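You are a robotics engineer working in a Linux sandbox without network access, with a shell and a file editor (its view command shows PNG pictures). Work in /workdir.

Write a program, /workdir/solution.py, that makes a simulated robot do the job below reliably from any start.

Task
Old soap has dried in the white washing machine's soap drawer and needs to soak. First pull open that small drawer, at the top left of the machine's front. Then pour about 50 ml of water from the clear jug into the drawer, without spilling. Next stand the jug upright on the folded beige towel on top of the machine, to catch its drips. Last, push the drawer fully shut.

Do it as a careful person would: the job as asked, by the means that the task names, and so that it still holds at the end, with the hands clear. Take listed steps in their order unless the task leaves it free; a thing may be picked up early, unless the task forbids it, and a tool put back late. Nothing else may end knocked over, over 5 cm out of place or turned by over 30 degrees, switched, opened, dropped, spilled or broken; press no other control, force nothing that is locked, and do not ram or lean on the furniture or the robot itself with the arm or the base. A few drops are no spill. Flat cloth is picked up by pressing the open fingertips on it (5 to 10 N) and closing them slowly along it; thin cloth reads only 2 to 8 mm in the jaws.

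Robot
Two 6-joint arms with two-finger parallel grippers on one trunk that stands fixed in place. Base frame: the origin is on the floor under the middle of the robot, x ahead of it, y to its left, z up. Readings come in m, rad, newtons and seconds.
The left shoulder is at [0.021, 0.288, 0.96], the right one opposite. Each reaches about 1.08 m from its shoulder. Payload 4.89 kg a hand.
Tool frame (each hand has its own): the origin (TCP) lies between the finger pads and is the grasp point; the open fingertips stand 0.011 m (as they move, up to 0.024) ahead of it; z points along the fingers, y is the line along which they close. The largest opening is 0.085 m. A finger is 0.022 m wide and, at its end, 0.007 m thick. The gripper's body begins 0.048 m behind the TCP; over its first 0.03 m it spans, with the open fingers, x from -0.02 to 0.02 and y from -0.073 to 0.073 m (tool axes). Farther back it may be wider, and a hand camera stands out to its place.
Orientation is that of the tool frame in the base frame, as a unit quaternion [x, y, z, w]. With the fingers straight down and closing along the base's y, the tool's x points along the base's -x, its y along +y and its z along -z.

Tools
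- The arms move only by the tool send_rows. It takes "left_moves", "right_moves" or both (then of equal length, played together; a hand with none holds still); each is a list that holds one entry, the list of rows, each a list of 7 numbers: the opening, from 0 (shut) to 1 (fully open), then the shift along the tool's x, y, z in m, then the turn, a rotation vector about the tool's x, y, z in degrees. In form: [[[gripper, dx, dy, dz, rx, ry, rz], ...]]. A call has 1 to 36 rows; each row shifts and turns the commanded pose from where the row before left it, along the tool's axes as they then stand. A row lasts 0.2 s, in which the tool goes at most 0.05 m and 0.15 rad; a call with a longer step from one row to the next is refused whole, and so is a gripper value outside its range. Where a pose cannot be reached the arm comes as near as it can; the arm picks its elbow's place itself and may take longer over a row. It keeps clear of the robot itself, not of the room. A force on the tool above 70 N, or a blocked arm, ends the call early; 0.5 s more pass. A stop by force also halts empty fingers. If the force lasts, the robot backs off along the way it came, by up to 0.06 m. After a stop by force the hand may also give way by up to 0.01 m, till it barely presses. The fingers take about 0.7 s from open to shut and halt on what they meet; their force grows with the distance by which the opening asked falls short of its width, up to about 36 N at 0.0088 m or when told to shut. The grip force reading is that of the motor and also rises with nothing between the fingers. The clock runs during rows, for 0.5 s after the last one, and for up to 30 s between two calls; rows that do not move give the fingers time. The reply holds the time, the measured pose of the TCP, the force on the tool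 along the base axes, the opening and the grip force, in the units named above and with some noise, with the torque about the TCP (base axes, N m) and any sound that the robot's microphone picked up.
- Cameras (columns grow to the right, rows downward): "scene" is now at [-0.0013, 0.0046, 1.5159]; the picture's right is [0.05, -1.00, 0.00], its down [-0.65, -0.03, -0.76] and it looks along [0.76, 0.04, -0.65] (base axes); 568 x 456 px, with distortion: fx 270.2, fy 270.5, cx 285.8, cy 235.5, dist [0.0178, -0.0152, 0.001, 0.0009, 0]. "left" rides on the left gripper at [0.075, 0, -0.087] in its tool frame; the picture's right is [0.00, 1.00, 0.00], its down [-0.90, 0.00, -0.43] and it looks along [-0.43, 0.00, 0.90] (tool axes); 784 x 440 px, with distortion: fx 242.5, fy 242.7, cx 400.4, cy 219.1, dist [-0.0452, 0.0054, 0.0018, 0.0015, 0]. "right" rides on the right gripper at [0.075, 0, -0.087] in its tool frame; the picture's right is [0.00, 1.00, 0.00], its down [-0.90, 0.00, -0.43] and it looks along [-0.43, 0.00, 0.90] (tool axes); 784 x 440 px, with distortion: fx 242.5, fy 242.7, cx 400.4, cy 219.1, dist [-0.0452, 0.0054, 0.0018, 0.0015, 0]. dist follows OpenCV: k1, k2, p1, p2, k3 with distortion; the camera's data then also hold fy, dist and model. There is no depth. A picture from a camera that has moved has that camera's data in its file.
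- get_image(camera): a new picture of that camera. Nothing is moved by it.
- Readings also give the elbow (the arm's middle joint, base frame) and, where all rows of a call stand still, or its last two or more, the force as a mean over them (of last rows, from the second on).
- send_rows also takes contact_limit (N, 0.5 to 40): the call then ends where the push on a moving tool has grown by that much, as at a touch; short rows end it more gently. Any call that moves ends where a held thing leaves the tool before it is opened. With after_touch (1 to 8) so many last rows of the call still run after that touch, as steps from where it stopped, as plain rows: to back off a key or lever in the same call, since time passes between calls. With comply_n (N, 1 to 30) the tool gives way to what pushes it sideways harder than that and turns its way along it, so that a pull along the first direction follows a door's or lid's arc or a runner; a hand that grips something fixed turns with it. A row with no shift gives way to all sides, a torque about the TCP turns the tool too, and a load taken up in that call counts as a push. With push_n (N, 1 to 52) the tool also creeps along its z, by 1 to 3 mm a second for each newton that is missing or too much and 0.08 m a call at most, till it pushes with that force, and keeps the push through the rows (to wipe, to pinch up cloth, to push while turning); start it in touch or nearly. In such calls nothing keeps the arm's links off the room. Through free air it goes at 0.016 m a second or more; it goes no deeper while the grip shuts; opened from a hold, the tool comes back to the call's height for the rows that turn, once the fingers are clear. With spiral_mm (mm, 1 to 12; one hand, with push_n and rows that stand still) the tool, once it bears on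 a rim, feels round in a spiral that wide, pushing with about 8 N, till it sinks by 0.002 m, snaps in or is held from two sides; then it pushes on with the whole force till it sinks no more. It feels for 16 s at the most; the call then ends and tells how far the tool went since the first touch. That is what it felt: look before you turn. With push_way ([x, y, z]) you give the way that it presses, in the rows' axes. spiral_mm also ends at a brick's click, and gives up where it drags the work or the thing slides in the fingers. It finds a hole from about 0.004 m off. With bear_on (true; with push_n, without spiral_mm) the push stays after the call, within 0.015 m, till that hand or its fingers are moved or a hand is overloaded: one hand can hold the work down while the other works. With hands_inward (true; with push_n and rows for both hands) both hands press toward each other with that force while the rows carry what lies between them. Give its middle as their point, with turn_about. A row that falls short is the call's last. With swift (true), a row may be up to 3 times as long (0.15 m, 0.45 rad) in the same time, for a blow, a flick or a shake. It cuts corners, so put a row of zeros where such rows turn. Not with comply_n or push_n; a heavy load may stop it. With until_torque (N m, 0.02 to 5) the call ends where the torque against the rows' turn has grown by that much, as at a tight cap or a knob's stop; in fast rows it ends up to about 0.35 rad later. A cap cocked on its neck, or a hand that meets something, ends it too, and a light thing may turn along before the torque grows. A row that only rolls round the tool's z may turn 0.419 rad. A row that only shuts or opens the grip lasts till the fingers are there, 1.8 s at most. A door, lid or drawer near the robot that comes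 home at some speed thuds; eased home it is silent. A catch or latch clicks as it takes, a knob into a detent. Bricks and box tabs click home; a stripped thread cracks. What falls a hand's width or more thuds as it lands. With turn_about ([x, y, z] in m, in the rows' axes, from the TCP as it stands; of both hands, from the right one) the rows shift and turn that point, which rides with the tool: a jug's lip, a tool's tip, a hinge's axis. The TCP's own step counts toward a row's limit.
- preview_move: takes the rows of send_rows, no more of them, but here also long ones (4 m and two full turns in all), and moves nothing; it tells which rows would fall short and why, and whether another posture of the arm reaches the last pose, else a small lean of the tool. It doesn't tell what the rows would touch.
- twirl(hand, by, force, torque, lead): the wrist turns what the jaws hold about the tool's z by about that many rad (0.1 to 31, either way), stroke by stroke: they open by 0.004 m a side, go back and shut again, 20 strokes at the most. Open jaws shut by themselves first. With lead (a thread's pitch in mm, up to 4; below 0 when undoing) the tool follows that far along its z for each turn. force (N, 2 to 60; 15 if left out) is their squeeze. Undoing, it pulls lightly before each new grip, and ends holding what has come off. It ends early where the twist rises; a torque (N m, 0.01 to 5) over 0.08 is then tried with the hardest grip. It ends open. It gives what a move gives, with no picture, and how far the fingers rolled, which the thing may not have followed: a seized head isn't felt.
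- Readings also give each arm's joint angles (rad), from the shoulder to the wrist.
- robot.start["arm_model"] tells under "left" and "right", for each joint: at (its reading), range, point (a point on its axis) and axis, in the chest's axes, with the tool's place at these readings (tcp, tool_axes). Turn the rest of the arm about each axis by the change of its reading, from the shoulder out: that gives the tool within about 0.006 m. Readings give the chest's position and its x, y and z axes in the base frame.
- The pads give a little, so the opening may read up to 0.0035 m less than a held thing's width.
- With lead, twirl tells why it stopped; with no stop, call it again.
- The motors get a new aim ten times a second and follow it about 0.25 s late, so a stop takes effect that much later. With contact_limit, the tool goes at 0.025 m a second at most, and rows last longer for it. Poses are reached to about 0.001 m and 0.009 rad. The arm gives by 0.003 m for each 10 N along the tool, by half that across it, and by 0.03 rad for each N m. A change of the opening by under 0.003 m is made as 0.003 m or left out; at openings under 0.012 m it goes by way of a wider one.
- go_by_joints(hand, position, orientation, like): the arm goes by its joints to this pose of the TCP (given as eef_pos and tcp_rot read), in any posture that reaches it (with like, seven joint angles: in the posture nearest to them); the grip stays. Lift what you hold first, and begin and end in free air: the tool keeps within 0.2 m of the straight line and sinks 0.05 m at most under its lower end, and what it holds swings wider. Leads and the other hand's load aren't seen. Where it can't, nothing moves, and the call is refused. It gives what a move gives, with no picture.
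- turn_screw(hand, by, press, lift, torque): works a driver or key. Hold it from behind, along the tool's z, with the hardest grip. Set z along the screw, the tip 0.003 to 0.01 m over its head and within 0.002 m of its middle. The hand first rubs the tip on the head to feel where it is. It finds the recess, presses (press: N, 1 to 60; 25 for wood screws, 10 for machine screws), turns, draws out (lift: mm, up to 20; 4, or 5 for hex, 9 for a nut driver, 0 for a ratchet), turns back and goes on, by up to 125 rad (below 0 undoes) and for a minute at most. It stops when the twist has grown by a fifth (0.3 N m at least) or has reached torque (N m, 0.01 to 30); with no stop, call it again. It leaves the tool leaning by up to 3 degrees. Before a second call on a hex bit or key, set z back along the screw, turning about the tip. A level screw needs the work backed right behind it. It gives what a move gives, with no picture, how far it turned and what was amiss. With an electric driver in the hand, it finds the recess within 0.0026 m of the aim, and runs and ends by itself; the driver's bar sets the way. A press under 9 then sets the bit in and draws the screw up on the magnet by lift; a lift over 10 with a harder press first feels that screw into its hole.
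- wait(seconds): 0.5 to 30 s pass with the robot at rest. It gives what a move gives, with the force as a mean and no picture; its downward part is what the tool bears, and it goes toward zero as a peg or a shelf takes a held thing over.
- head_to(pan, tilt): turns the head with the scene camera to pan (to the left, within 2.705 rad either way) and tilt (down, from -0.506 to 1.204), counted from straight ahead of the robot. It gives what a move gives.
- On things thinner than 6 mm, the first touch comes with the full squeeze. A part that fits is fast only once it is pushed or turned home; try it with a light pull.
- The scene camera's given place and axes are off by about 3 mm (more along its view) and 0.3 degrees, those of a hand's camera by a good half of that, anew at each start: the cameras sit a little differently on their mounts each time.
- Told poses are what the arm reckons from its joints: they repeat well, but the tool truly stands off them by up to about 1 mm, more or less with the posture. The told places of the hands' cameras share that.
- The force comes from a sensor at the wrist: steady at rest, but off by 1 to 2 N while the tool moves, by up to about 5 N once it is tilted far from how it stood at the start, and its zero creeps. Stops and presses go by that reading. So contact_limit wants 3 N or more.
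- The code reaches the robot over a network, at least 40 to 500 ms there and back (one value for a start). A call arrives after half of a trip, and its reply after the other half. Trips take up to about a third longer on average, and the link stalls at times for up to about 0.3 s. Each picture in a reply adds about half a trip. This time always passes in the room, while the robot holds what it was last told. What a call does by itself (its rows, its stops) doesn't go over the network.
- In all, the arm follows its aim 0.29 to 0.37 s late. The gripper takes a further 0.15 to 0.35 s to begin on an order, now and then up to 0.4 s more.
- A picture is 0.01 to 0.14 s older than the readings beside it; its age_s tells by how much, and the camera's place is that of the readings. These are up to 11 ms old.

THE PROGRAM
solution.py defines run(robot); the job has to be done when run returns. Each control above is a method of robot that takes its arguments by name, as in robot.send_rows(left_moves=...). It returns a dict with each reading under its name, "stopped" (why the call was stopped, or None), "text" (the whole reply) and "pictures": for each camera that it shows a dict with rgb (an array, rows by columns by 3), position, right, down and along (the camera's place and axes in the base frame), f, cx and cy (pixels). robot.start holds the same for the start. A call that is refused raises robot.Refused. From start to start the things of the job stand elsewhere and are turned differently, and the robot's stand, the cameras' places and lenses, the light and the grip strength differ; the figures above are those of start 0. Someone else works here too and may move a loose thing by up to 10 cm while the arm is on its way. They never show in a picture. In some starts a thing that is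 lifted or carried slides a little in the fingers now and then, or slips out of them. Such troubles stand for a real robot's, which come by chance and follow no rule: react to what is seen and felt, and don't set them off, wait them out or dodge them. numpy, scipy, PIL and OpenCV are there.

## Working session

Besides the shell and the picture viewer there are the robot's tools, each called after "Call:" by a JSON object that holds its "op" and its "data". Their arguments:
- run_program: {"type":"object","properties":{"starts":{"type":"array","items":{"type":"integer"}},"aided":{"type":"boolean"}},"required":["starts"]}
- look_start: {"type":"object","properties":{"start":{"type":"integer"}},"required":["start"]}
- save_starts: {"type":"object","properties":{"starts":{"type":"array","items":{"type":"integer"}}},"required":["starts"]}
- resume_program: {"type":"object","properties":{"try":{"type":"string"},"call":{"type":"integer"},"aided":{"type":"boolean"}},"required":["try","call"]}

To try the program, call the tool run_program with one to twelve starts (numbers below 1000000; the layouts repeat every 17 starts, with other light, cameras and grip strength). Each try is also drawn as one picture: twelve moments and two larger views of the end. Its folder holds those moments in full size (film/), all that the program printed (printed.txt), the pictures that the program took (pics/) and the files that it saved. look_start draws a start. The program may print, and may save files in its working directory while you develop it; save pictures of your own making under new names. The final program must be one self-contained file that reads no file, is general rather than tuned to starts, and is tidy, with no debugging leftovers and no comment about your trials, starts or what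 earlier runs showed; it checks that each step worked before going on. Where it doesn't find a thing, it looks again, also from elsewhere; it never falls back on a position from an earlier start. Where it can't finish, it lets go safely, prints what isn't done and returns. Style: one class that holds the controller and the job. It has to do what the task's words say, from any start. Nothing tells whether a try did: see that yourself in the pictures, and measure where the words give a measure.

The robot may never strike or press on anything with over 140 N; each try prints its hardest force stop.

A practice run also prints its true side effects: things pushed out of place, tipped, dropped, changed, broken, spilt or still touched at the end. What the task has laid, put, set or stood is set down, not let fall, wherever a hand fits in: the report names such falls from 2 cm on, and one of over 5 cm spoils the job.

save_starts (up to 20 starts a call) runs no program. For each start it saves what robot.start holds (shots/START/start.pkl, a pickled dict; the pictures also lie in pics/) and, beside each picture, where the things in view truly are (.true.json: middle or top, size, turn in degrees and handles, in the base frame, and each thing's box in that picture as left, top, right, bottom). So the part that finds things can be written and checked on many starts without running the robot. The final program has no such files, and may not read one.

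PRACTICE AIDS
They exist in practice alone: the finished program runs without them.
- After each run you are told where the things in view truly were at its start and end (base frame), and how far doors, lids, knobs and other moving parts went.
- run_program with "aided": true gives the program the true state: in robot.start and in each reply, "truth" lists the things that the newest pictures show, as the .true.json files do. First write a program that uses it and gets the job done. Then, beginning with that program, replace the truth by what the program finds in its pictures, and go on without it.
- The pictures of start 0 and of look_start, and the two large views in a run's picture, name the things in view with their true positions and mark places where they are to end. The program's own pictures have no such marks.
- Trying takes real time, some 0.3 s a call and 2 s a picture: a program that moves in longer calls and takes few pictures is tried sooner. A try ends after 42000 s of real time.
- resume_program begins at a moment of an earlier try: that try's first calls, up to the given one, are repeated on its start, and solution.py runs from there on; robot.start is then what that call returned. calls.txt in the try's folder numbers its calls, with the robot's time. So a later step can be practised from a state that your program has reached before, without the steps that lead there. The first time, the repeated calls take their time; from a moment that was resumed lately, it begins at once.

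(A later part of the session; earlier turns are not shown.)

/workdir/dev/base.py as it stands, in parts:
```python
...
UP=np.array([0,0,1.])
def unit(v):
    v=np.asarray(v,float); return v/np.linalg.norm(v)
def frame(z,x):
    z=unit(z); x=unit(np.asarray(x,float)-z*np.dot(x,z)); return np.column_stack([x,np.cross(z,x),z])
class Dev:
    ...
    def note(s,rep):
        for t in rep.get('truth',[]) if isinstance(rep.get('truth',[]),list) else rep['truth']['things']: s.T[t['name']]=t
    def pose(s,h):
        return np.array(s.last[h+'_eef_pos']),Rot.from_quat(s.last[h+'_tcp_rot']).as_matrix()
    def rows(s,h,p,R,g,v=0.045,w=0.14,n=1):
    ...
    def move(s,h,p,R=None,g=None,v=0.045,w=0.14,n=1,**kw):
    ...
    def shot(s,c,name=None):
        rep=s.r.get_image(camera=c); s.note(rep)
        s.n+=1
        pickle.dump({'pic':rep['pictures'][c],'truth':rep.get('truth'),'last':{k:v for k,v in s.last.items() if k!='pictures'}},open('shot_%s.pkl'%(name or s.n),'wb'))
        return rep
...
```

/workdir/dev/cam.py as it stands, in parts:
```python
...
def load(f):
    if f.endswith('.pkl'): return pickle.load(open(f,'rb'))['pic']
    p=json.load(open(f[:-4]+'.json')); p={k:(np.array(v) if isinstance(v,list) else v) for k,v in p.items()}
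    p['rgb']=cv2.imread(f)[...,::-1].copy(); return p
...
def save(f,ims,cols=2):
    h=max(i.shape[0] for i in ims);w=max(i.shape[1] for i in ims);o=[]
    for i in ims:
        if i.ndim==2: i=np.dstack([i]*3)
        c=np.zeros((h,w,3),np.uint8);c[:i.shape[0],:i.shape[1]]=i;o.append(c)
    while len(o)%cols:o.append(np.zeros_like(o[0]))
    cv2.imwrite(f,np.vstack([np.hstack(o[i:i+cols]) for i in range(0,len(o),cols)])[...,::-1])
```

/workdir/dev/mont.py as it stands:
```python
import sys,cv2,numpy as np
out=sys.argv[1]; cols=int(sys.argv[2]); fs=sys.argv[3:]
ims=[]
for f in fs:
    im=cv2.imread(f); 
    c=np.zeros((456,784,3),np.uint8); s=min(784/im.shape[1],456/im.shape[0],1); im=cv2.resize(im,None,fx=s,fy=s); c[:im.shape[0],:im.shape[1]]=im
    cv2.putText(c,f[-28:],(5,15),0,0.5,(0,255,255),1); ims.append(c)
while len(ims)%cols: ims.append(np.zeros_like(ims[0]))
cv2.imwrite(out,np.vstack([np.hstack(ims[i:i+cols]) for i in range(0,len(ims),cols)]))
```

Call:
{"op": "run_program", "data": {"starts": [0], "aided": true}}

```text
start 0: the program ran to its end; ended at 146 s after 89 calls; force stops 0; side effects: spilled 12 ml or g; something was spilt; picture: runs/007_start0/film.png
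truly, at the start (base frame, m): washing machine soap drawer middle [0.687, 0.063, 0.77], slid to 0.0 (shut 0.0, open 0.2); water jug middle [0.739, 0.032, 0.93], turned -85.0 degrees; folded hand towel middle [0.75, -0.25, 0.878], turned -150.0 degrees
truly, at the end (base frame, m): washing machine soap drawer middle [0.505, 0.078, 0.77], slid to 0.1821 (shut 0.0, open 0.2); water jug middle [0.763, -0.237, 0.976], turned -147.0 degrees; folded hand towel middle [0.75, -0.25, 0.873], turned -150.0 degrees; microwave power dial middle [0.517, 0.66, 1.045], turned to 180.0 degrees (shut 0.0, open 180.0); microwave timer dial middle [0.517, 0.66, 0.948], turned to -0.0 degrees (shut 0.0, open 300.0); lid middle [0.942, 0.026, 1.116], turned -95.0 degrees; laundry detergent middle [0.942, 0.026, 0.991], turned -95.0 degrees; microwave door middle [0.291, 0.707, 0.992], turned to 0.0 degrees (shut 0.0, open 100.0); washing machine program dial middle [0.58, -0.109, 0.776], turned to -0.0 degrees (shut 0.0, open 315.0); wiping cloth middle [0.988, -0.312, 0.861], its own corners [[0.935, -0.239, 0.853], [0.93, -0.249, 0.858], [0.914, -0.255, 0.86], [0.938, -0.239, 0.868]], 28% lying open
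truly, parts that move: washing machine soap drawer slides from 0 (shut) to 200 (open) mm: 0 at the start, 0 to 182.1 on the way, 182.1 at the end; microwave power dial turns from 0 (shut) to 180 (open) degrees: 180 at the start, 180 to 180 on the way, 180 at the end; microwave timer dial turns from 0 (shut) to 300 (open) degrees: -0 at the start, -0 to -0 on the way, -0 at the end; microwave door turns from 0 (shut) to 100 (open) degrees: 0 at the start, 0 to 0 on the way, 0 at the end; washing machine program dial turns from 0 (shut) to 315 (open) degrees: -0 at the start, -0 to -0 on the way, -0 at the end; washing machine power button slides from 0 (shut) to 2 (open) mm: -0 at the start, -0 to -0 on the way, -0 at the end; washing machine start button slides from 0 (shut) to 2 (open) mm: -0 at the start, -0 to -0 on the way, -0 at the end; washing machine door turns from 0 (shut) to 130 (open) degrees: 0 at the start, 0 to 0 on the way, 0 at the end
.2 at [0.5317 0.2351 1.076 ] err 0.0005 0.002 F [-0.4, 0.6, -5.3] M [0.13, -0.06, -0.04] w 0.0052 34.2 q [0.846, 0.712, 0.0, 0.824, 1.682, 1.791, 0.824] None []
right t 132.6 at [ 0.7449 -0.1973  1.0752] err 0.0015 0.002 F [-0.7, 1.0, -4.4] M [0.12, -0.03, -0.05] w 0.0052 34.2 q [0.154, 0.405, 0.0, 1.335, 1.993, 1.648, 0.138] None []
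right t 133.8 at [ 0.745  -0.1982  1.07  ] err 0.0012 0.002 F [-0.9, 0.8, -4.8] M [0.12, -0.1, -0.04] w 0.0052 34.6 q [0.152, 0.407, 0.0, 1.347, 2.007, 1.648, 0.136] None []
right t 134.9 at [ 0.7451 -0.1978  1.0648] err 0.0015 0.002 F [-0.5, 0.8, -4.6] M [0.14, -0.04, -0.01] w 0.0052 34.8 q [0.152, 0.41, 0.0, 1.356, 2.018, 1.648, 0.136] None []
right t 135.9 at [ 0.7451 -0.198   1.0602] err 0.0011 0.002 F [-1.4, 1.0, -4.3] M [0.1, -0.16, -0.03] w 0.0052 34.2 q [0.152, 0.412, 0.0, 1.367, 2.03, 1.648, 0.138] None []
right t 136.9 at [ 0.7445 -0.1981  1.0551] err 0.0015 0.002 F [-0.8, 0.5, -5.0] M [0.18, -0.09, 0.0] w 0.0052 34.6 q [0.152, 0.414, 0.0, 1.377, 2.042, 1.648, 0.138] None []
right t 137.9 at [ 0.7449 -0.1979  1.0509] err 0.0009 0.004 F [-0.5, 1.0, -1.9] M [0.09, 0.09, -0.04] w 0.0052 34.4 q [0.154, 0.417, 0.0, 1.381, 2.047, 1.648, 0.138] None []
right t 139.0 at [ 0.7448 -0.1976  1.0474] err 0.0018 0.004 F [-0.5, 0.7, -2.3] M [0.09, -0.11, -0.01] w 0.0052 35.2 q [0.154, 0.419, 0.0, 1.388, 2.058, 1.648, 0.136] None []
right t 140.0 at [ 0.7446 -0.1975  1.0426] err 0.0021 0.005 F [0.4, 0.8, 0.6] M [-0.02, 0.07, -0.06] w 0.0056 34.8 q [0.154, 0.422, 0.0, 1.396, 2.068, 1.651, 0.138] None []
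right t 141.0 at [ 0.7445 -0.198   1.0374] err 0.0019 0.005 F [-0.2, 1.2, 0.8] M [0.08, 0.0, -0.03] w 0.006 35.2 q [0.152, 0.424, 0.0, 1.407, 2.08, 1.646, 0.134] None []
{'name': 'water jug', 'centre': [0.765, -0.236, 0.983], 'size': [0.155, 0.107, 0.16], 'yaw': -146.0, 'tilt': 1, 'foot_top_z': [0.901, 1.065]}
right t 144.1 at [ 0.7445 -0.1976  1.0365] err 0.0015 0.008 F [-1.2, 0.9, 0.3] M [-0.14, -0.16, -0.05] w 0.038 0.1 q [0.155, 0.424, 0.0, 1.408, 2.086, 1.653, 0.136] None []
right t 145.7 at [ 0.7238 -0.1944  1.1122] err 0.0019 0.008 F [-1.0, 0.5, 0.5] M [-0.07, -0.12, -0.03] w 0.038 0.1 q [0.164, 0.349, 0.0, 1.321, 1.92, 1.656, 0.145] None []
{'name': 'water jug', 'centre': [0.763, -0.237, 0.976], 'size': [0.155, 0.107, 0.16], 'yaw': -147.0, 'tilt': 0, 'foot_top_z': [0.896, 1.056]} {'name': 'folded hand towel', 'centre': [0.75, -0.25, 0.873], 'size': [0.238, 0.176, 0.055], 'yaw': -150.0, 'tilt': 0, 'foot_top_z': [0.845, 0.901]}
```

```bash
cd /workdir; sed -e 's/ q \[.*\] / /' runs/007_start0/printed.txt | cut -c1-150 | head -72; cat runs/007_start0/calls.txt | sed -n 20,36p | tr '\n' ';'; python3 - <<'EOF'
import sys; sys.path.insert(0,'dev')
from cam import *
save('pics/a.png',[load(f'runs/007_start0/shot_{k}.pkl')['rgb'][::-1,::-1] for k in ['l62a','r62','l64a','r64','l66a','r66','l68a','r68']])
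EOF
```

```text
left t 2.0 at [0.42   0.4193 1.2201] err 0.0007 0.006 F [0.4, -0.1, 0.1] M [0.03, 0.05, -0.01] w 0.0852 0.1 None []
right t 4.5 at [ 0.4756 -0.0158  0.9506] err 0.0007 0.007 F [-1.5, 2.6, 0.3] M [-0.28, -0.18, -0.26] w 0.0852 0.1 None []
right t 8.1 at [0.533  0.08   0.7534] err 0.0004 0.003 F [-0.9, 0.9, 0.5] M [-0.04, -0.06, -0.28] w 0.0472 0.1 None []
right t 11.1 at [0.5817 0.0762 0.7531] err 0.0213 0.003 F [-2.2, 1.3, 0.4] M [-0.04, -0.1, -0.31] w 0.0472 0.0 stopped in row 2 (right hand): the forc
touch [-0.0013  0.0001  0.7531]
right t 12.2 at [0.5773 0.0768 0.7532] err 0.0005 0.005 F [-1.4, 0.9, 0.5] M [-0.01, -0.07, -0.29] w 0.0472 0.1 None []
right t 14.6 at [0.5772 0.0769 0.7562] err 0.0032 0.019 F [-0.3, 1.3, 7.3] M [-0.27, -0.94, -0.66] w 0.0252 35.2 None []
right t 17.4 at [0.5035 0.0832 0.7561] err 0.0031 0.025 F [0.2, 2.1, 9.2] M [-0.34, -0.64, -0.1] w 0.0252 35.8 None []
right t 20.1 at [0.5032 0.0832 0.7562] err 0.0032 0.023 F [-0.9, 0.9, 0.3] M [-0.03, -0.09, -0.28] w 0.0472 0.1 None []
right t 21.1 at [0.4749 0.0845 0.7534] err 0.0004 0.003 F [-1.0, 1.4, 0.2] M [-0.02, -0.09, -0.33] w 0.0472 0.0 None []
right t 22.8 at [0.4746 0.0839 0.9224] err 0.0012 0.005 F [-1.8, 2.1, -0.1] M [-0.16, -0.21, -0.38] w 0.0472 0.0 None []
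right t 26.4 at [0.5771 0.1152 0.8994] err 0.0007 0.006 F [-0.1, 0.6, 0.0] M [-0.1, -0.02, -0.01] w 0.0 28.4 None []
right t 28.6 at [0.5768 0.115  0.8181] err 0.0007 0.006 F [-0.5, 0.1, 0.5] M [-0.04, -0.06, 0.0] w 0.0 28.7 None []
right t 32.7 at [0.4628 0.1245 0.8183] err 0.0008 0.006 F [1.1, 0.4, -0.3] M [-0.01, -0.02, -0.02] w 0.0 29.3 None []
right t 33.7 at [0.4762 0.1232 0.8187] err 0.0009 0.005 F [-0.6, 0.4, 0.5] M [-0.08, -0.06, -0.01] w 0.0 29.3 None []
right t 36.0 at [0.4761 0.123  1.1002] err 0.0008 0.005 F [-0.5, -0.5, -0.7] M [0.07, -0.08, -0.01] w 0.038 0.0 None []
{'name': 'washing machine soap drawer', 'centre': [0.505, 0.078, 0.77], 'handles': [[0.401, 0.091, 0.751]], 'moves': 'slides', 'axis': [-1.0, 0.08, 0.
right t 39.1 at [0.6796 0.0075 1.0926] err 0.0007 0.005 F [-1.3, 0.8, 0.5] M [-0.14, -0.21, -0.07] w 0.038 0.0 None []
right t 41.1 at [0.6938 0.0295 0.9964] err 0.0008 0.006 F [-0.2, 0.2, 0.5] M [-0.04, -0.04, -0.02] w 0.038 0.0 None []
right t 44.2 at [0.6937 0.0291 0.9961] err 0.0010 0.009 F [0.3, -0.8, 0.6] M [-0.02, 0.15, -0.05] w 0.0052 35.1 None []
right t 45.9 at [0.6941 0.0296 1.0257] err 0.0005 0.002 F [-0.3, 0.4, -6.4] M [0.06, 0.2, -0.05] w 0.0052 34.3 None []
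right t 50.7 at [0.5312 0.2344 1.0263] err 0.0013 0.003 F [-1.3, 0.7, -5.7] M [0.19, -0.15, -0.03] w 0.0052 34.7 None []
left t 53.8 at [0.4367 0.368  0.9997] err 0.0011 0.003 F [3.1, 4.9, -1.7] M [-0.5, 0.07, -0.64] w 0.0852 0.0 None []
right t 56.0 at [0.5309 0.2351 1.0172] err 0.0016 0.004 F [-0.9, 0.5, -5.0] M [0.13, -0.09, -0.06] w 0.0052 35.1 None []
right t 57.6 at [0.5316 0.2334 1.0091] err 0.0011 0.005 F [-1.2, 0.1, -4.8] M [0.05, -0.11, -0.08] w 0.0052 35.0 None []
right t 59.2 at [0.5311 0.229  0.9998] err 0.0014 0.006 F [-0.7, -0.2, -4.9] M [0.0, -0.05, -0.06] w 0.0052 34.7 None []
right t 61.2 at [0.5314 0.2214 0.9887] err 0.0018 0.006 F [-1.0, 0.0, -4.1] M [-0.2, -0.05, -0.1] w 0.0052 34.2 None []
right t 62.8 at [0.5317 0.2126 0.978 ] err 0.0010 0.006 F [0.0, -0.9, -4.3] M [-0.18, 0.05, 0.0] w 0.0052 34.4 None []
right t 64.4 at [0.5309 0.2011 0.967 ] err 0.0016 0.009 F [0.2, -0.5, -4.1] M [-0.36, 0.07, -0.02] w 0.0052 34.0 None []
right t 65.7 at [0.5314 0.1945 0.9609] err 0.0010 0.005 F [0.5, -1.4, -3.8] M [-0.37, 0.07, 0.05] w 0.0052 34.6 None []
{'name': 'water jug', 'centre': [0.554, 0.231, 0.893], 'size': [0.155, 0.107, 0.16], 'yaw': -162.0, 'tilt': 59, 'foot_top_z': [0.777, 1.009]}
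[0.41, -1.42, -3.86] [-0.35, 0.06, 0.04] []
[0.39, -1.39, -3.86] [-0.35, 0.04, 0.02] []
[0.42, -1.4, -3.89] [-0.35, 0.05, 0.03] []
right t 75.0 at [0.531  0.1908 0.9585] err 0.0016 0.006 F [0.0, -1.3, -4.1] M [-0.38, 0.03, 0.0] w 0.0052 34.8 None []
{'name': 'water jug', 'centre': [0.553, 0.23, 0.892], 'size': [0.155, 0.107, 0.16], 'yaw': -163.0, 'tilt': 61, 'foot_top_z': [0.777, 1.007]}
[0.02, -1.14, -4.08] [-0.4, 0.02, -0.02] []
[0.02, -1.12, -4.04] [-0.38, 0.03, -0.01] []
[0.07, -1.06, -4.04] [-0.38, 0.04, 0.02] []
right t 84.4 at [0.5312 0.1877 0.9554] err 0.0015 0.002 F [1.1, -1.5, -4.0] M [-0.42, 0.11, 0.13] w 0.0052 34.3 None []
{'name': 'water jug', 'centre': [0.554, 0.229, 0.89], 'size': [0.155, 0.107, 0.16], 'yaw': -164.0, 'tilt': 63, 'foot_top_z': [0.776, 1.004]}
[1.11, -1.47, -3.88] [-0.48, 0.11, 0.12] []
[1.1, -1.48, -3.88] [-0.4, 0.1, 0.13] []
[1.11, -1.49, -3.86] [-0.42, 0.12, 0.13] []
right t 93.8 at [0.5315 0.1849 0.9515] err 0.0013 0.002 F [0.9, -1.7, -4.3] M [-0.38, 0.07, 0.11] w 0.0052 35.1 None []
{'name': 'water jug', 'centre': [0.554, 0.229, 0.888], 'size': [0.155, 0.107, 0.16], 'yaw': -165.0, 'tilt': 65, 'foot_top_z': [0.775, 1.001]}
[0.71, -1.61, -4.14] [-0.4, 0.07, 0.09] []
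[0.73, -1.64, -4.01] [-0.38, 0.05, 0.07] []
[0.72, -1.65, -3.93] [-0.38, 0.06, 0.08] []
right t 103.3 at [0.5304 0.1814 0.9483] err 0.0022 0.004 F [0.9, -2.0, -3.5] M [-0.42, 0.07, 0.13] w 0.0052 34.5 None []
{'name': 'water jug', 'centre': [0.553, 0.228, 0.886], 'size': [0.155, 0.107, 0.16], 'yaw': -166.0, 'tilt': 67, 'foot_top_z': [0.775, 0.998]}
[0.92, -1.8, -3.34] [-0.4, 0.07, 0.13] []
[0.93, -1.78, -3.21] [-0.39, 0.06, 0.11] []
[0.93, -1.8, -3.09] [-0.41, 0.07, 0.13] []
right t 113.3 at [0.5313 0.1969 0.9633] err 0.0010 0.004 F [-0.1, -1.2, -3.8] M [-0.27, -0.01, -0.03] w 0.0052 34.5 None []
right t 114.9 at [0.531  0.2099 0.9734] err 0.0016 0.005 F [0.1, -1.3, -3.4] M [-0.2, 0.04, 0.01] w 0.0052 34.4 None []
right t 116.6 at [0.531  0.2197 0.9861] err 0.0018 0.003 F [0.2, -0.8, -3.9] M [-0.08, 0.05, 0.02] w 0.0052 34.7 None []
right t 118.2 at [0.5315 0.2277 0.9976] err 0.0013 0.003 F [-1.2, -0.9, -3.7] M [0.05, -0.11, -0.07] w 0.0052 34.4 None []
right t 119.8 at [0.5311 0.2331 1.0071] err 0.0015 0.003 F [-0.6, 0.2, -4.4] M [0.02, -0.05, -0.06] w 0.0052 34.8 None []
right t 121.5 at [0.5316 0.2356 1.0166] err 0.0008 0.004 F [-0.6, 0.5, -4.5] M [0.09, -0.06, -0.09] w 0.0052 34.0 None []
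right t 123.1 at [0.5315 0.2347 1.0256] err 0.0009 0.002 F [-0.8, 1.0, -4.5] M [0.11, -0.06, -0.05] w 0.0052 34.0 None []
right t 125.2 at [0.5317 0.2351 1.076 ] err 0.0005 0.002 F [-0.4, 0.6, -5.3] M [0.13, -0.06, -0.04] w 0.0052 34.2 None []
right t 132.6 at [ 0.7449 -0.1973  1.0752] err 0.0015 0.002 F [-0.7, 1.0, -4.4] M [0.12, -0.03, -0.05] w 0.0052 34.2 None []
right t 133.8 at [ 0.745  -0.1982  1.07  ] err 0.0012 0.002 F [-0.9, 0.8, -4.8] M [0.12, -0.1, -0.04] w 0.0052 34.6 None []
right t 134.9 at [ 0.7451 -0.1978  1.0648] err 0.0015 0.002 F [-0.5, 0.8, -4.6] M [0.14, -0.04, -0.01] w 0.0052 34.8 None []
right t 135.9 at [ 0.7451 -0.198   1.0602] err 0.0011 0.002 F [-1.4, 1.0, -4.3] M [0.1, -0.16, -0.03] w 0.0052 34.2 None []
right t 136.9 at [ 0.7445 -0.1981  1.0551] err 0.0015 0.002 F [-0.8, 0.5, -5.0] M [0.18, -0.09, 0.0] w 0.0052 34.6 None []
right t 137.9 at [ 0.7449 -0.1979  1.0509] err 0.0009 0.004 F [-0.5, 1.0, -1.9] M [0.09, 0.09, -0.04] w 0.0052 34.4 None []
right t 139.0 at [ 0.7448 -0.1976  1.0474] err 0.0018 0.004 F [-0.5, 0.7, -2.3] M [0.09, -0.11, -0.01] w 0.0052 35.2 None []
right t 140.0 at [ 0.7446 -0.1975  1.0426] err 0.0021 0.005 F [0.4, 0.8, 0.6] M [-0.02, 0.07, -0.06] w 0.0056 34.8 None []
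right t 141.0 at [ 0.7445 -0.198   1.0374] err 0.0019 0.005 F [-0.2, 1.2, 0.8] M [0.08, 0.0, -0.03] w 0.006 35.2 None []
{'name': 'water jug', 'centre': [0.765, -0.236, 0.983], 'size': [0.155, 0.107, 0.16], 'yaw': -146.0, 'tilt': 1, 'foot_top_z': [0.901, 1.065]}
20 39.2 s get_image;21 41.1 s send_rows;22 41.3 s get_image;23 44.2 s send_rows;24 45.9 s send_rows;25 46.1 s get_image;26 50.7 s send_rows;27 50.9 s get_image;28 53.8 s send_rows;29 54.0 s get_image;30 56.0 s send_rows;31 57.6 s send_rows;32 59.2 s send_rows;33 61.2 s send_rows;34 62.8 s send_rows;35 64.4 s send_rows;36 65.7 s send_rows;
```

View /workdir/pics/a.png

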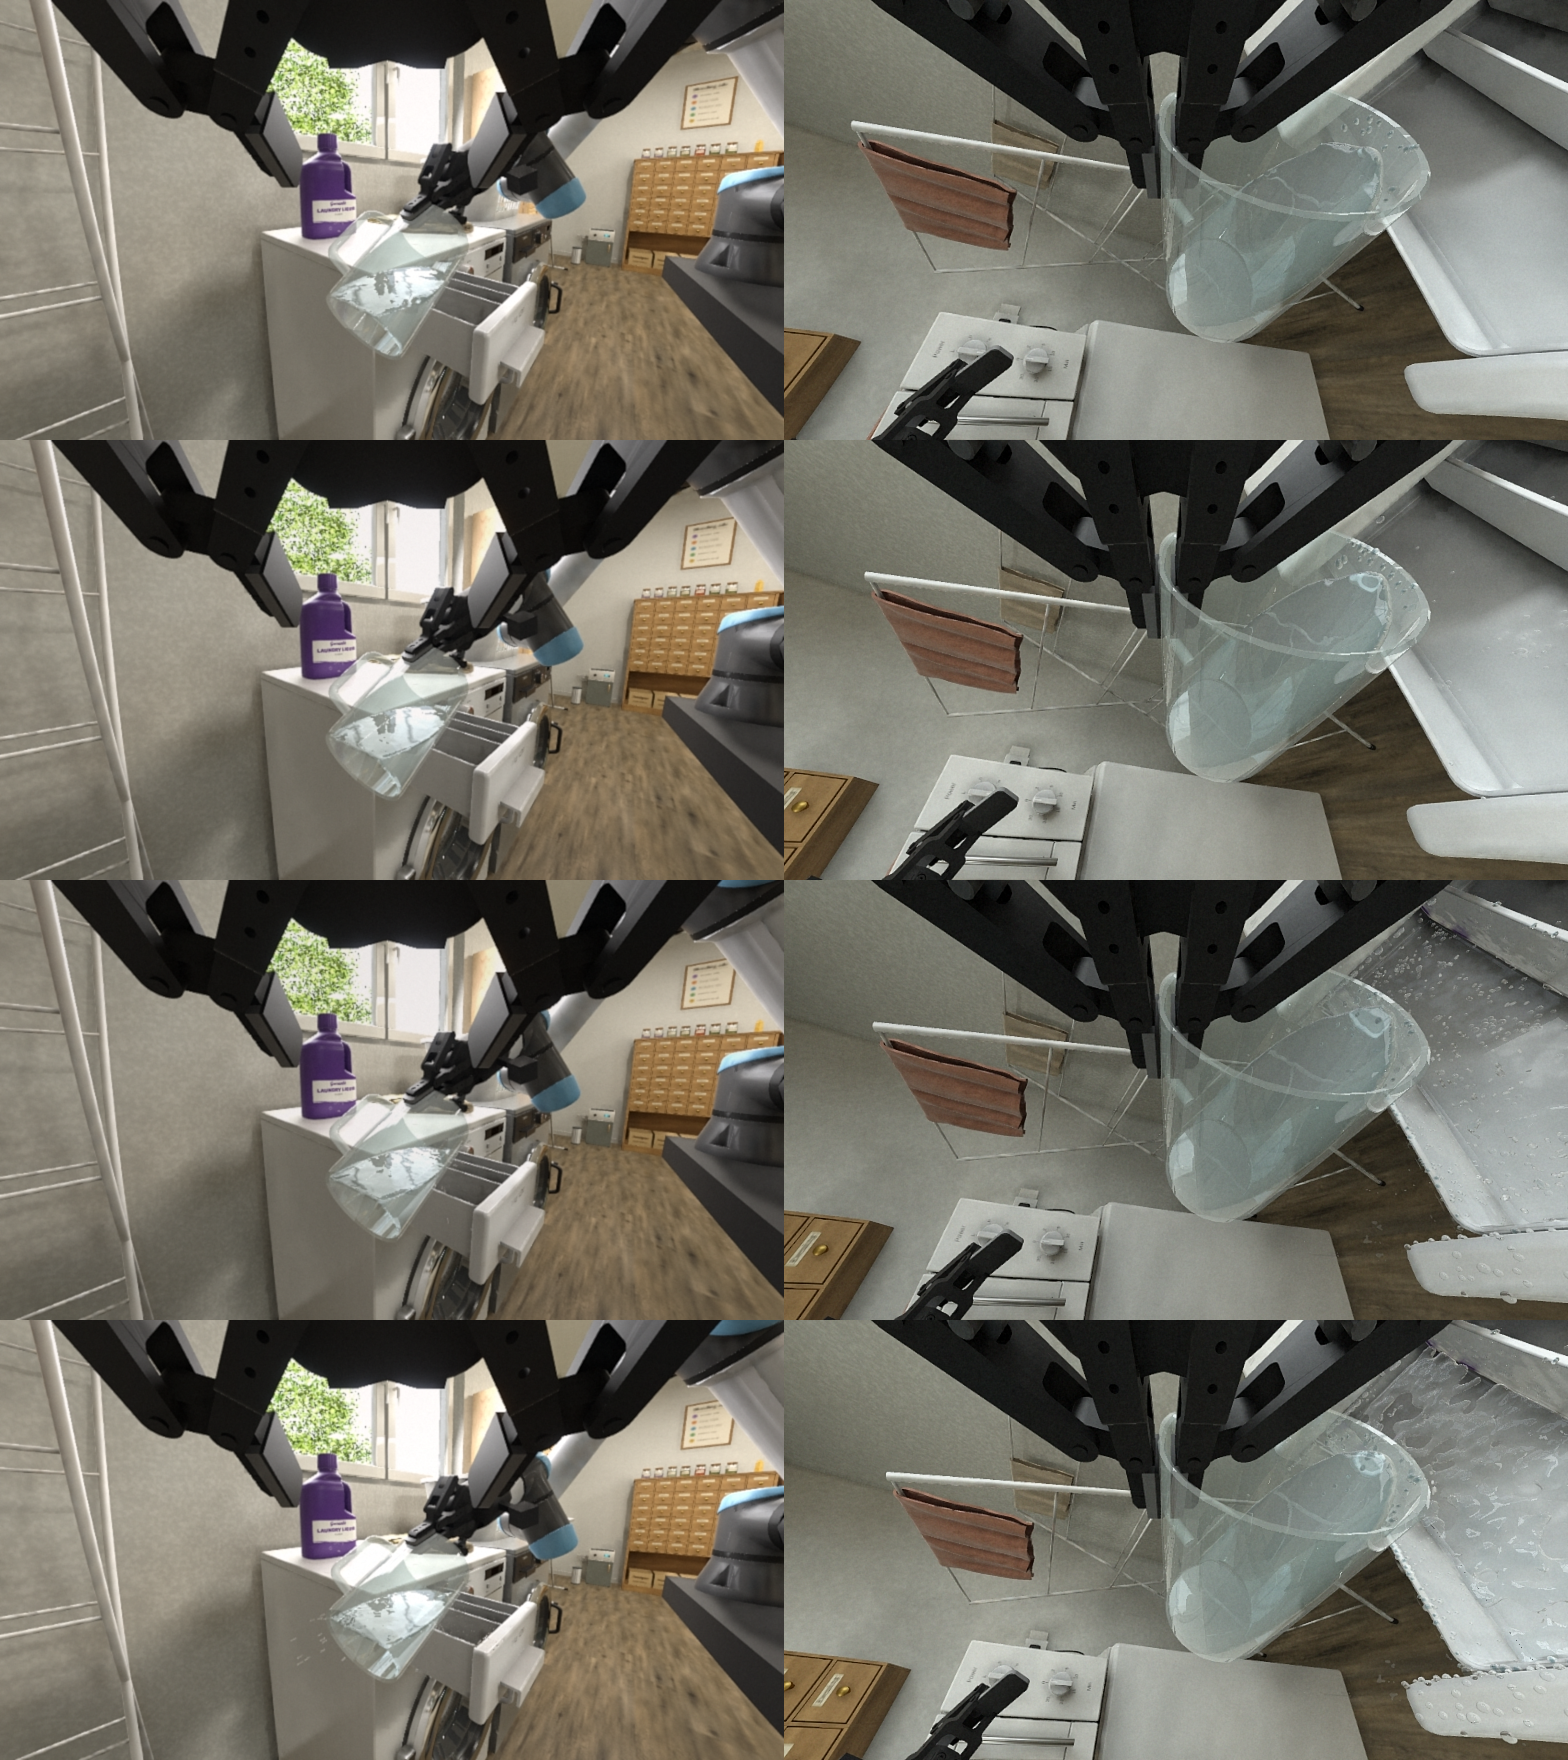

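```bash
cd /workdir; python3 - <<'EOF'
import sys; sys.path.insert(0,'dev')
from cam import *
def L(k): return load(f'runs/007_start0/shot_{k}.pkl')['rgb'][::-1,::-1]
z=lambda im,k: cv2.resize(im,None,fx=k,fy=k,interpolation=cv2.INTER_CUBIC)
save('pics/a.png',[z(L('l66a')[200:420,280:580],3),z(L('l68a')[200:420,280:580],3),z(L('r66')[:,350:],2),z(L('r68')[:,350:],2)])
EOF
```

```text
(no output)
```

View /workdir/pics/a.png

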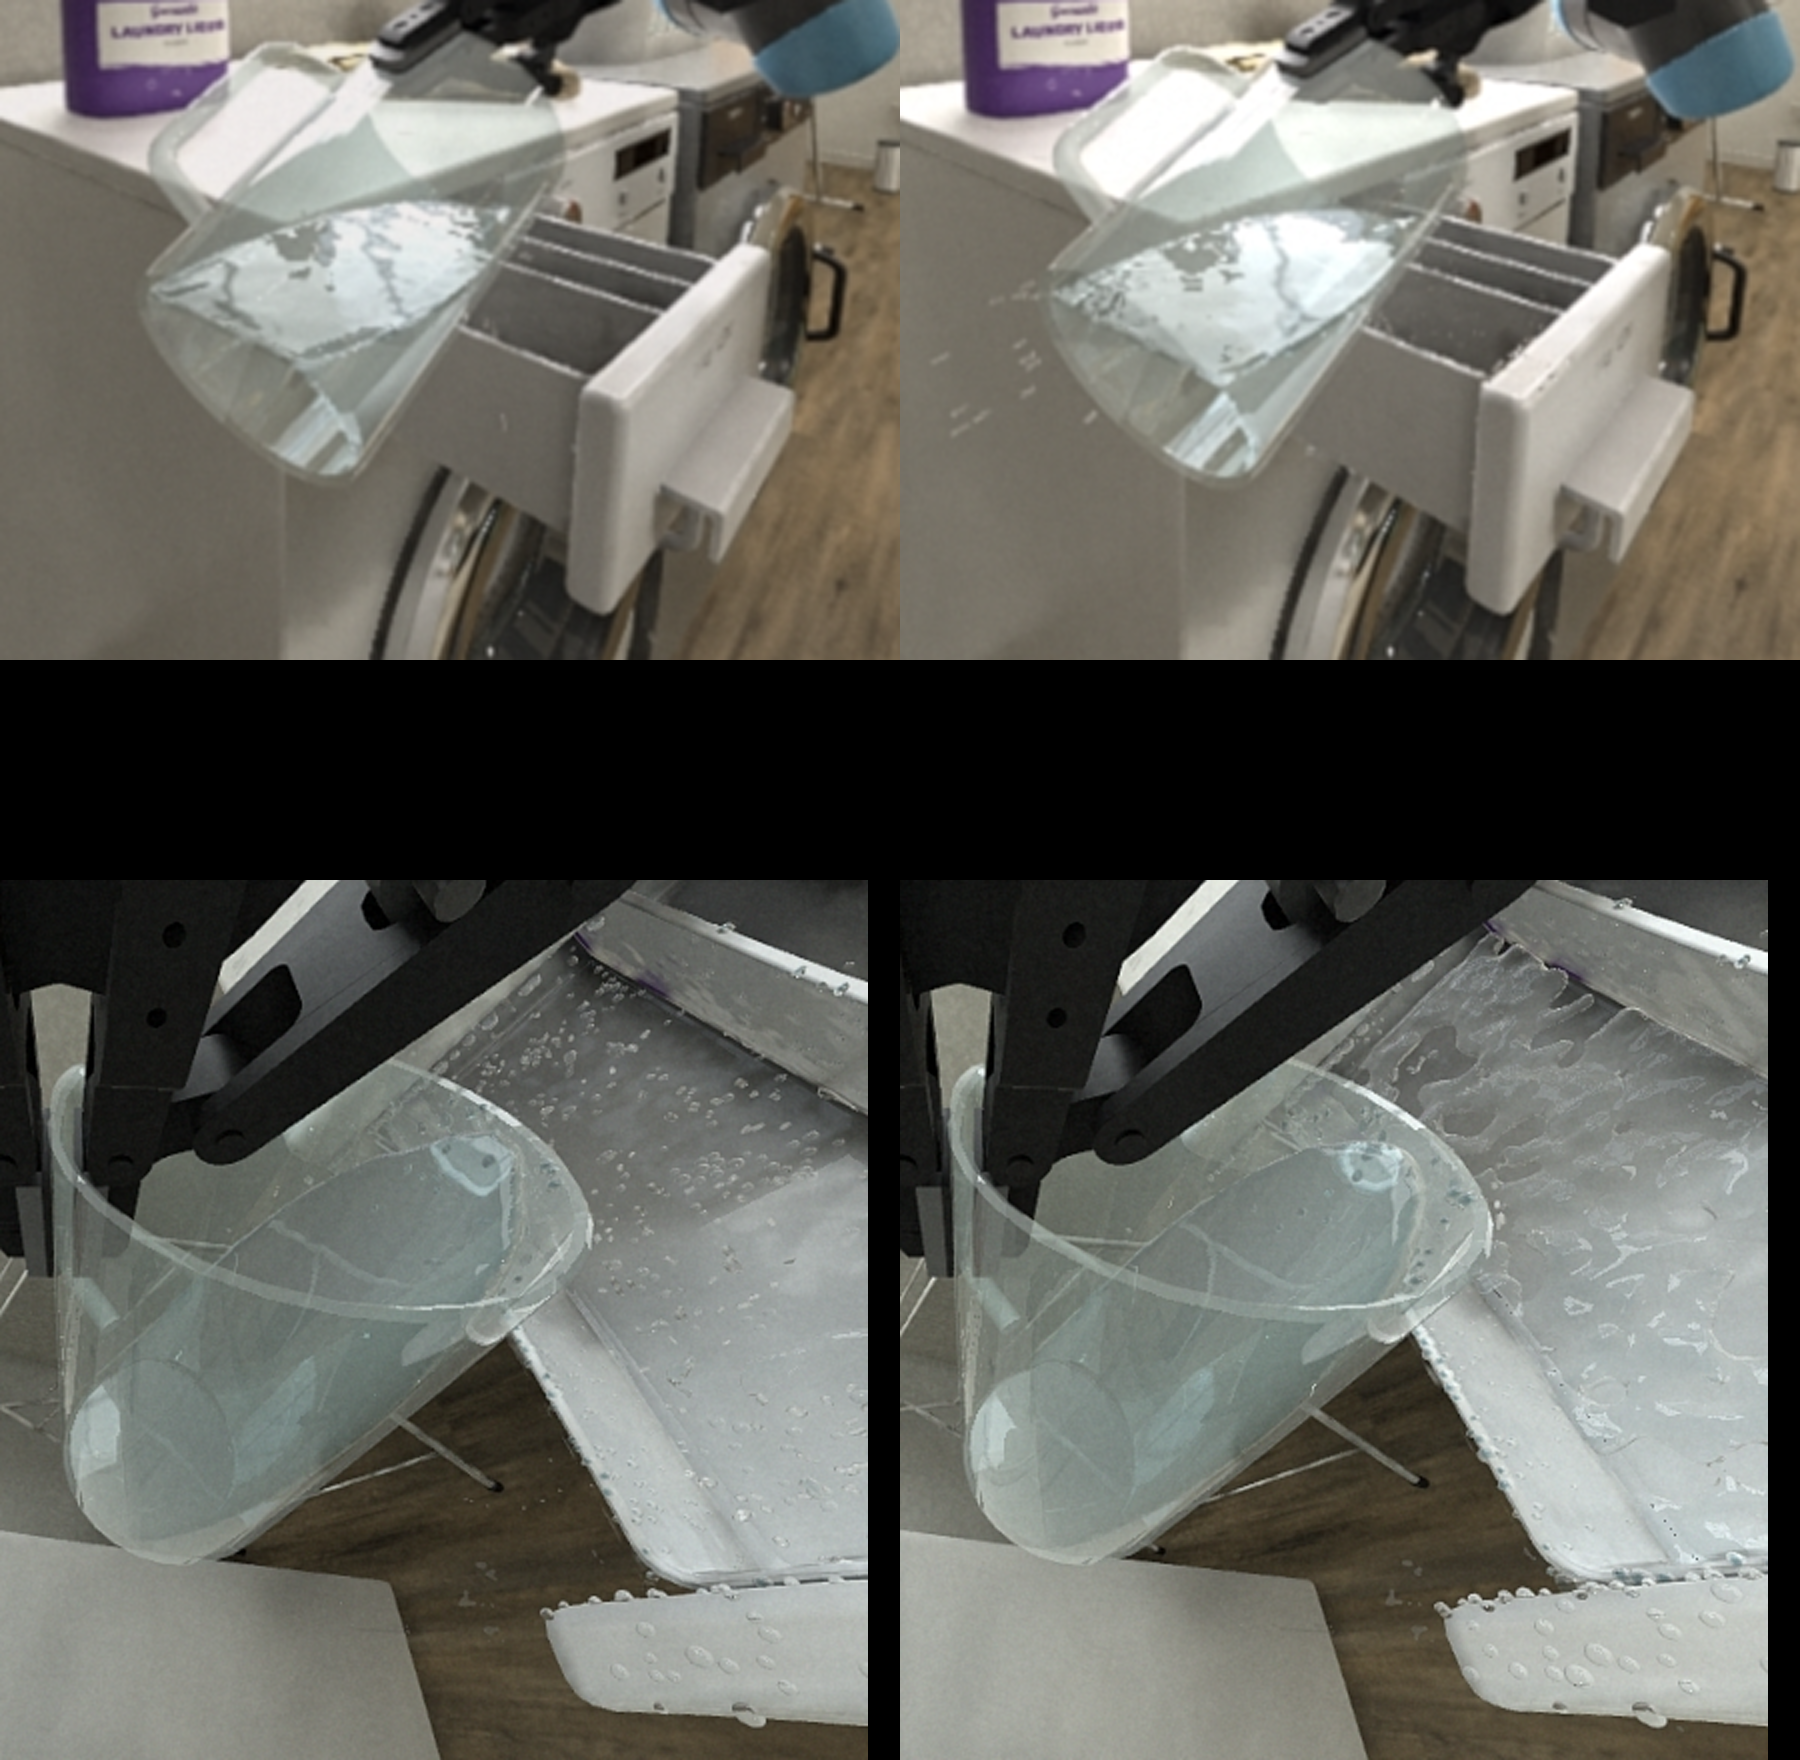

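```bash
cd /workdir; ls runs/007_start0/pics/*.png | tail -6;  python3 dev/mont.py pics/b.png 2 runs/007_start0/pics/031_right.png $(ls runs/007_start0/pics/*.png | tail -5)
```

```text
runs/007_start0/pics/082_right.png
runs/007_start0/pics/092_right.png
runs/007_start0/pics/093_left.png
runs/007_start0/pics/097_right.png
runs/007_start0/pics/107_right.png
runs/007_start0/pics/110_right.png
[ WARN:0@0.012] global loadsave.cpp:275 findDecoder imread_('runs/007_start0/pics/031_right.png'): can't open/read file: check file path/integrity
Traceback (most recent call last):
  File "/workdir/dev/mont.py", line 6, in <module>
    c=np.zeros((456,784,3),np.uint8); s=min(784/im.shape[1],456/im.shape[0],1); im=cv2.resize(im,None,fx=s,fy=s); c[:im.shape[0],:im.shape[1]]=im
                                                ^^^^^^^^
AttributeError: 'NoneType' object has no attribute 'shape'
```

View /workdir/pics/b.png

```text
The path /workdir/pics/b.png does not exist. Please provide a valid path.
```

```bash
cd /workdir; ls runs/007_start0/pics/*.png | tr '\n' ' ';  python3 dev/mont.py pics/b.png 2 $(ls runs/007_start0/pics/*.png | sed -n 10p) $(ls runs/007_start0/pics/*.png | tail -5); ls -l --time-style=full-iso runs/007_start0/pics/*.png | awk '{print $7,$9}' | sed -n '1p;$p'; ls -l --time-style=full-iso solution.py runs/007_start0/film.png
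```

```text
runs/007_start0/pics/000_left.png runs/007_start0/pics/000_right.png runs/007_start0/pics/000_scene.png runs/007_start0/pics/016_right.png runs/007_start0/pics/018_right.png runs/007_start0/pics/023_right.png runs/007_start0/pics/026_right.png runs/007_start0/pics/028_right.png runs/007_start0/pics/032_right.png runs/007_start0/pics/035_right.png runs/007_start0/pics/037_left.png runs/007_start0/pics/047_left.png runs/007_start0/pics/053_right.png runs/007_start0/pics/055_left.png runs/007_start0/pics/060_right.png runs/007_start0/pics/062_left.png runs/007_start0/pics/068_right.png runs/007_start0/pics/070_left.png runs/007_start0/pics/075_right.png runs/007_start0/pics/077_left.png runs/007_start0/pics/082_right.png runs/007_start0/pics/092_right.png runs/007_start0/pics/093_left.png runs/007_start0/pics/097_right.png runs/007_start0/pics/107_right.png runs/007_start0/pics/110_right.png 00:00:00.000000000 runs/007_start0/pics/000_left.png
00:00:00.000000000 runs/007_start0/pics/110_right.png
-rw-r--r-- 1 agent agent 1529035 1970-01-01 00:00:00.000000000 +0000 runs/007_start0/film.png
-rw-r--r-- 1 agent agent    5883 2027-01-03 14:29:26.751940847 +0000 solution.py
```

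View /workdir/pics/b.png

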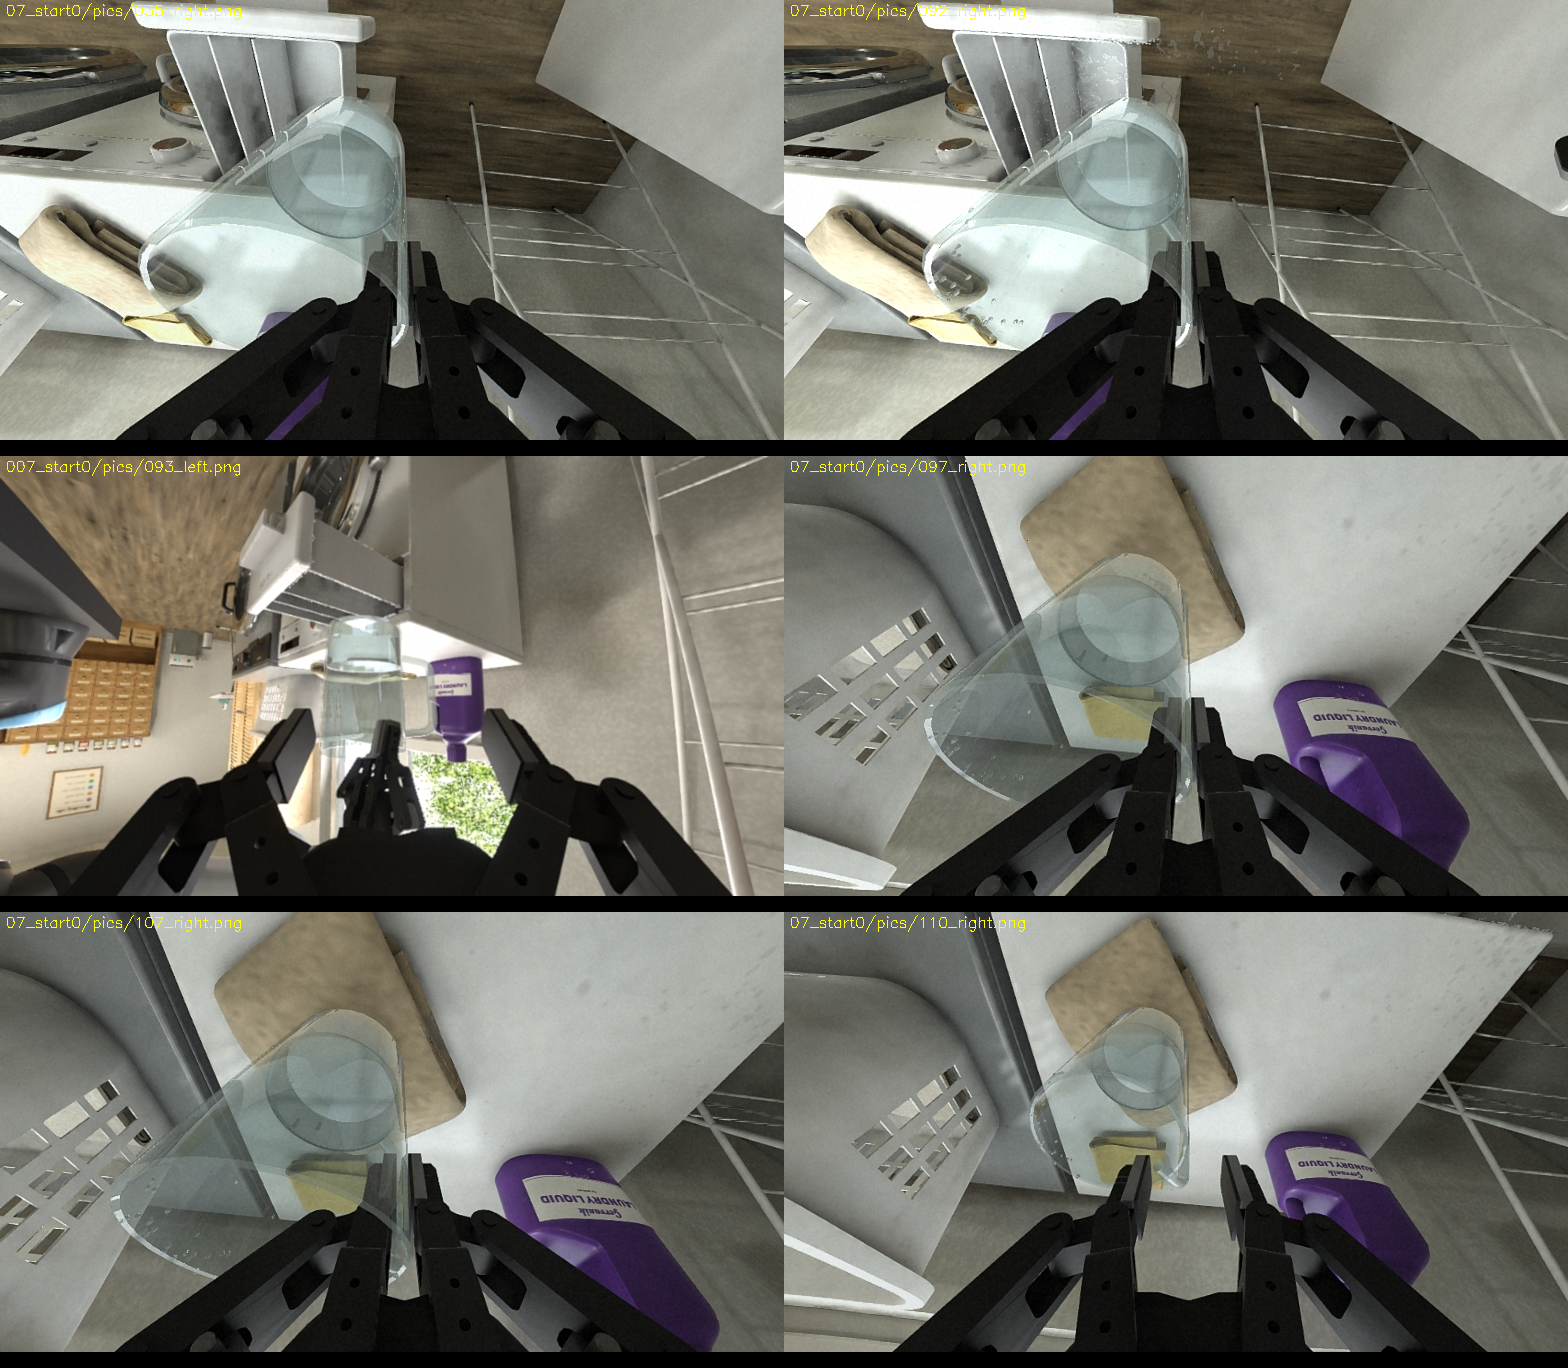

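```bash
cd /workdir; cat >> dev/base.py <<'EOF'
    def path(s,h,poses,**kw):
        p0,R0=s.cmd[h]; rows=[]
        for p,R in poses:
            rows.append([float(s.grip[h])]+[float(a) for a in R0.T@(p-p0)]+[float(a) for a in np.degrees(Rot.from_matrix(R0.T@R).as_rotvec())]); p0,R0=p,R
        s.last=s.r.send_rows(**{h+'_moves':[rows]},**kw); s.note(s.last); s.cmd[h]=(p0,R0)
        q,Q=s.pose(h)
        print(h,'t',s.last['time'],'err %.4f %.3f'%(np.linalg.norm(q-p0),Rot.from_matrix(Q.T@R0).magnitude()),'F',s.last[h+'_contact_force'],s.last.get(h+'_mean force'),s.last[h+'_width'],s.last['stopped'],'wall %.0f'%(time.time()-s.t0))
Dev.t0=time.time()
EOF
cat > dev/pour0.py <<'EOF'
def setup(robot):
    d=Dev(robot); d.grip['right']=0
    H=np.array([0.583,0.076,0]); ax=unit([-1,0.08,0]); lf=np.cross(ax,UP); F=np.column_stack([-ax,lf,UP])
    def M(x,y,z): return H+F@[x,y,z]
    a=np.radians(-85); u=np.array([np.cos(a),np.sin(a),0]); C=np.array([0.739,0.032,0.85])+u*0.024
    az=155;pitch=15
    n=np.array([np.cos(np.radians(az)),np.sin(np.radians(az)),0]); t=np.cross(UP,n)
    z=-UP*np.cos(np.radians(pitch))-t*np.sin(np.radians(pitch))-n*0.037
    R=frame(z,t); G=C+n*0.0515+UP*0.146
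    lip0=C-n*0.0535+UP*0.16
    def hold(lip,yaw,tilt):
        Y=Rot.from_euler('z',yaw-az,degrees=True); m=Y.apply(n)
        Q=(Rot.from_rotvec(np.cross(m,UP)*np.radians(tilt))*Y).as_matrix()
        return lip+Q@(G-lip0),Q@R
    d.cmd['right']=hold(M(-0.055,0.05,1.04),90,0)
    return d,M,F,hold
EOF
cat > dev/e7.py <<'EOF'
def run(robot):
    d,M,F,hold=setup(robot); h='right'
    def P(x):
        y=np.interp(x,[0,50,62],[0.05,0.05,0.04])
        return hold(M(-0.055,y,np.interp(x,[0,30,50,60,66,70],[1.04,0.95,0.88,0.855,0.848,0.845])),90,x)
    d.move('left',M(-0.2,0.17,0.95),frame(F@[0.7,-0.4,-0.65],[0,0,-1]))
    d.path(h,[P(x) for x in list(np.linspace(0,56,15)[1:])+[59,61.5,63.5,65,66.5,68,69]])
    d.shot('right','a'); d.shot('left','b'); d.shot('right','c'); d.shot('left','d')
    d.path(h,[P(x) for x in [66,62,58]+list(np.linspace(54,0,14))])
    d.shot('right','e')
    r=robot.wait(seconds=1); print(time.time()-d.t0)
    d.shot('right','f'); d.shot('left','g')
EOF
cat dev/base.py dev/pour0.py dev/e7.py > solution.py
```

```text
(no output)
```

Call:
{"op": "resume_program", "data": {"try": "007_start0", "call": 29, "aided": true}}

```text
start 0: the program ran to its end; ended at 68 s after 11 calls; force stops 0; side effects: water jug is still touched; picture: runs/008_start0/film.png
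truly, at the start (base frame, m): washing machine soap drawer middle [0.687, 0.063, 0.77], slid to 0.0 (shut 0.0, open 0.2); water jug middle [0.739, 0.032, 0.93], turned -85.0 degrees; folded hand towel middle [0.75, -0.25, 0.878], turned -150.0 degrees
truly, at the end (base frame, m): washing machine soap drawer middle [0.505, 0.078, 0.77], slid to 0.1821 (shut 0.0, open 0.2); water jug middle [0.554, 0.196, 0.961], turned -147.0 degrees; folded hand towel middle [0.75, -0.25, 0.878], turned -150.0 degrees; microwave timer dial middle [0.517, 0.66, 0.948], turned to -0.0 degrees (shut 0.0, open 300.0); microwave power dial middle [0.517, 0.66, 1.045], turned to 180.0 degrees (shut 0.0, open 180.0); microwave door middle [0.291, 0.707, 0.992], turned to 0.0 degrees (shut 0.0, open 100.0); washing machine program dial middle [0.58, -0.109, 0.776], turned to -0.0 degrees (shut 0.0, open 315.0)
truly, parts that move: washing machine soap drawer slides from 0 (shut) to 200 (open) mm: 0 at the start, 0 to 182.1 on the way, 182.1 at the end; microwave power dial turns from 0 (shut) to 180 (open) degrees: 180 at the start, 180 to 180 on the way, 180 at the end; microwave timer dial turns from 0 (shut) to 300 (open) degrees: -0 at the start, -0 to -0 on the way, -0 at the end; microwave door turns from 0 (shut) to 100 (open) degrees: 0 at the start, 0 to 0 on the way, 0 at the end; washing machine program dial turns from 0 (shut) to 315 (open) degrees: -0 at the start, -0 to -0 on the way, -0 at the end; washing machine power button slides from 0 (shut) to 2 (open) mm: -0 at the start, -0 to -0 on the way, -0 at the end; washing machine start button slides from 0 (shut) to 2 (open) mm: -0 at the start, -0 to -0 on the way, -0 at the end; washing machine door turns from 0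 (shut) to 130 (open) degrees: 0 at the start, 0 to 0 on the way, 0 at the end
left t 55.3 at [0.4131 0.3067 0.9717] err 0.0527 0.124 F [3.5, 3.7, -1.9] M [-0.43, 0.12, -0.58] w 0.0852 0.0 q [-0.775, -0.789, 0.0, 2.765, 2.077, 0.641, -1.435] None []
right t 60.3 err 0.0009 0.005 F [0.7, -1.7, -4.0] None 0.0052 None wall 290
right t 65.7 err 0.0009 0.009 F [-0.9, 0.8, -5.3] None 0.0052 None wall 908
1036.6140472888947
```

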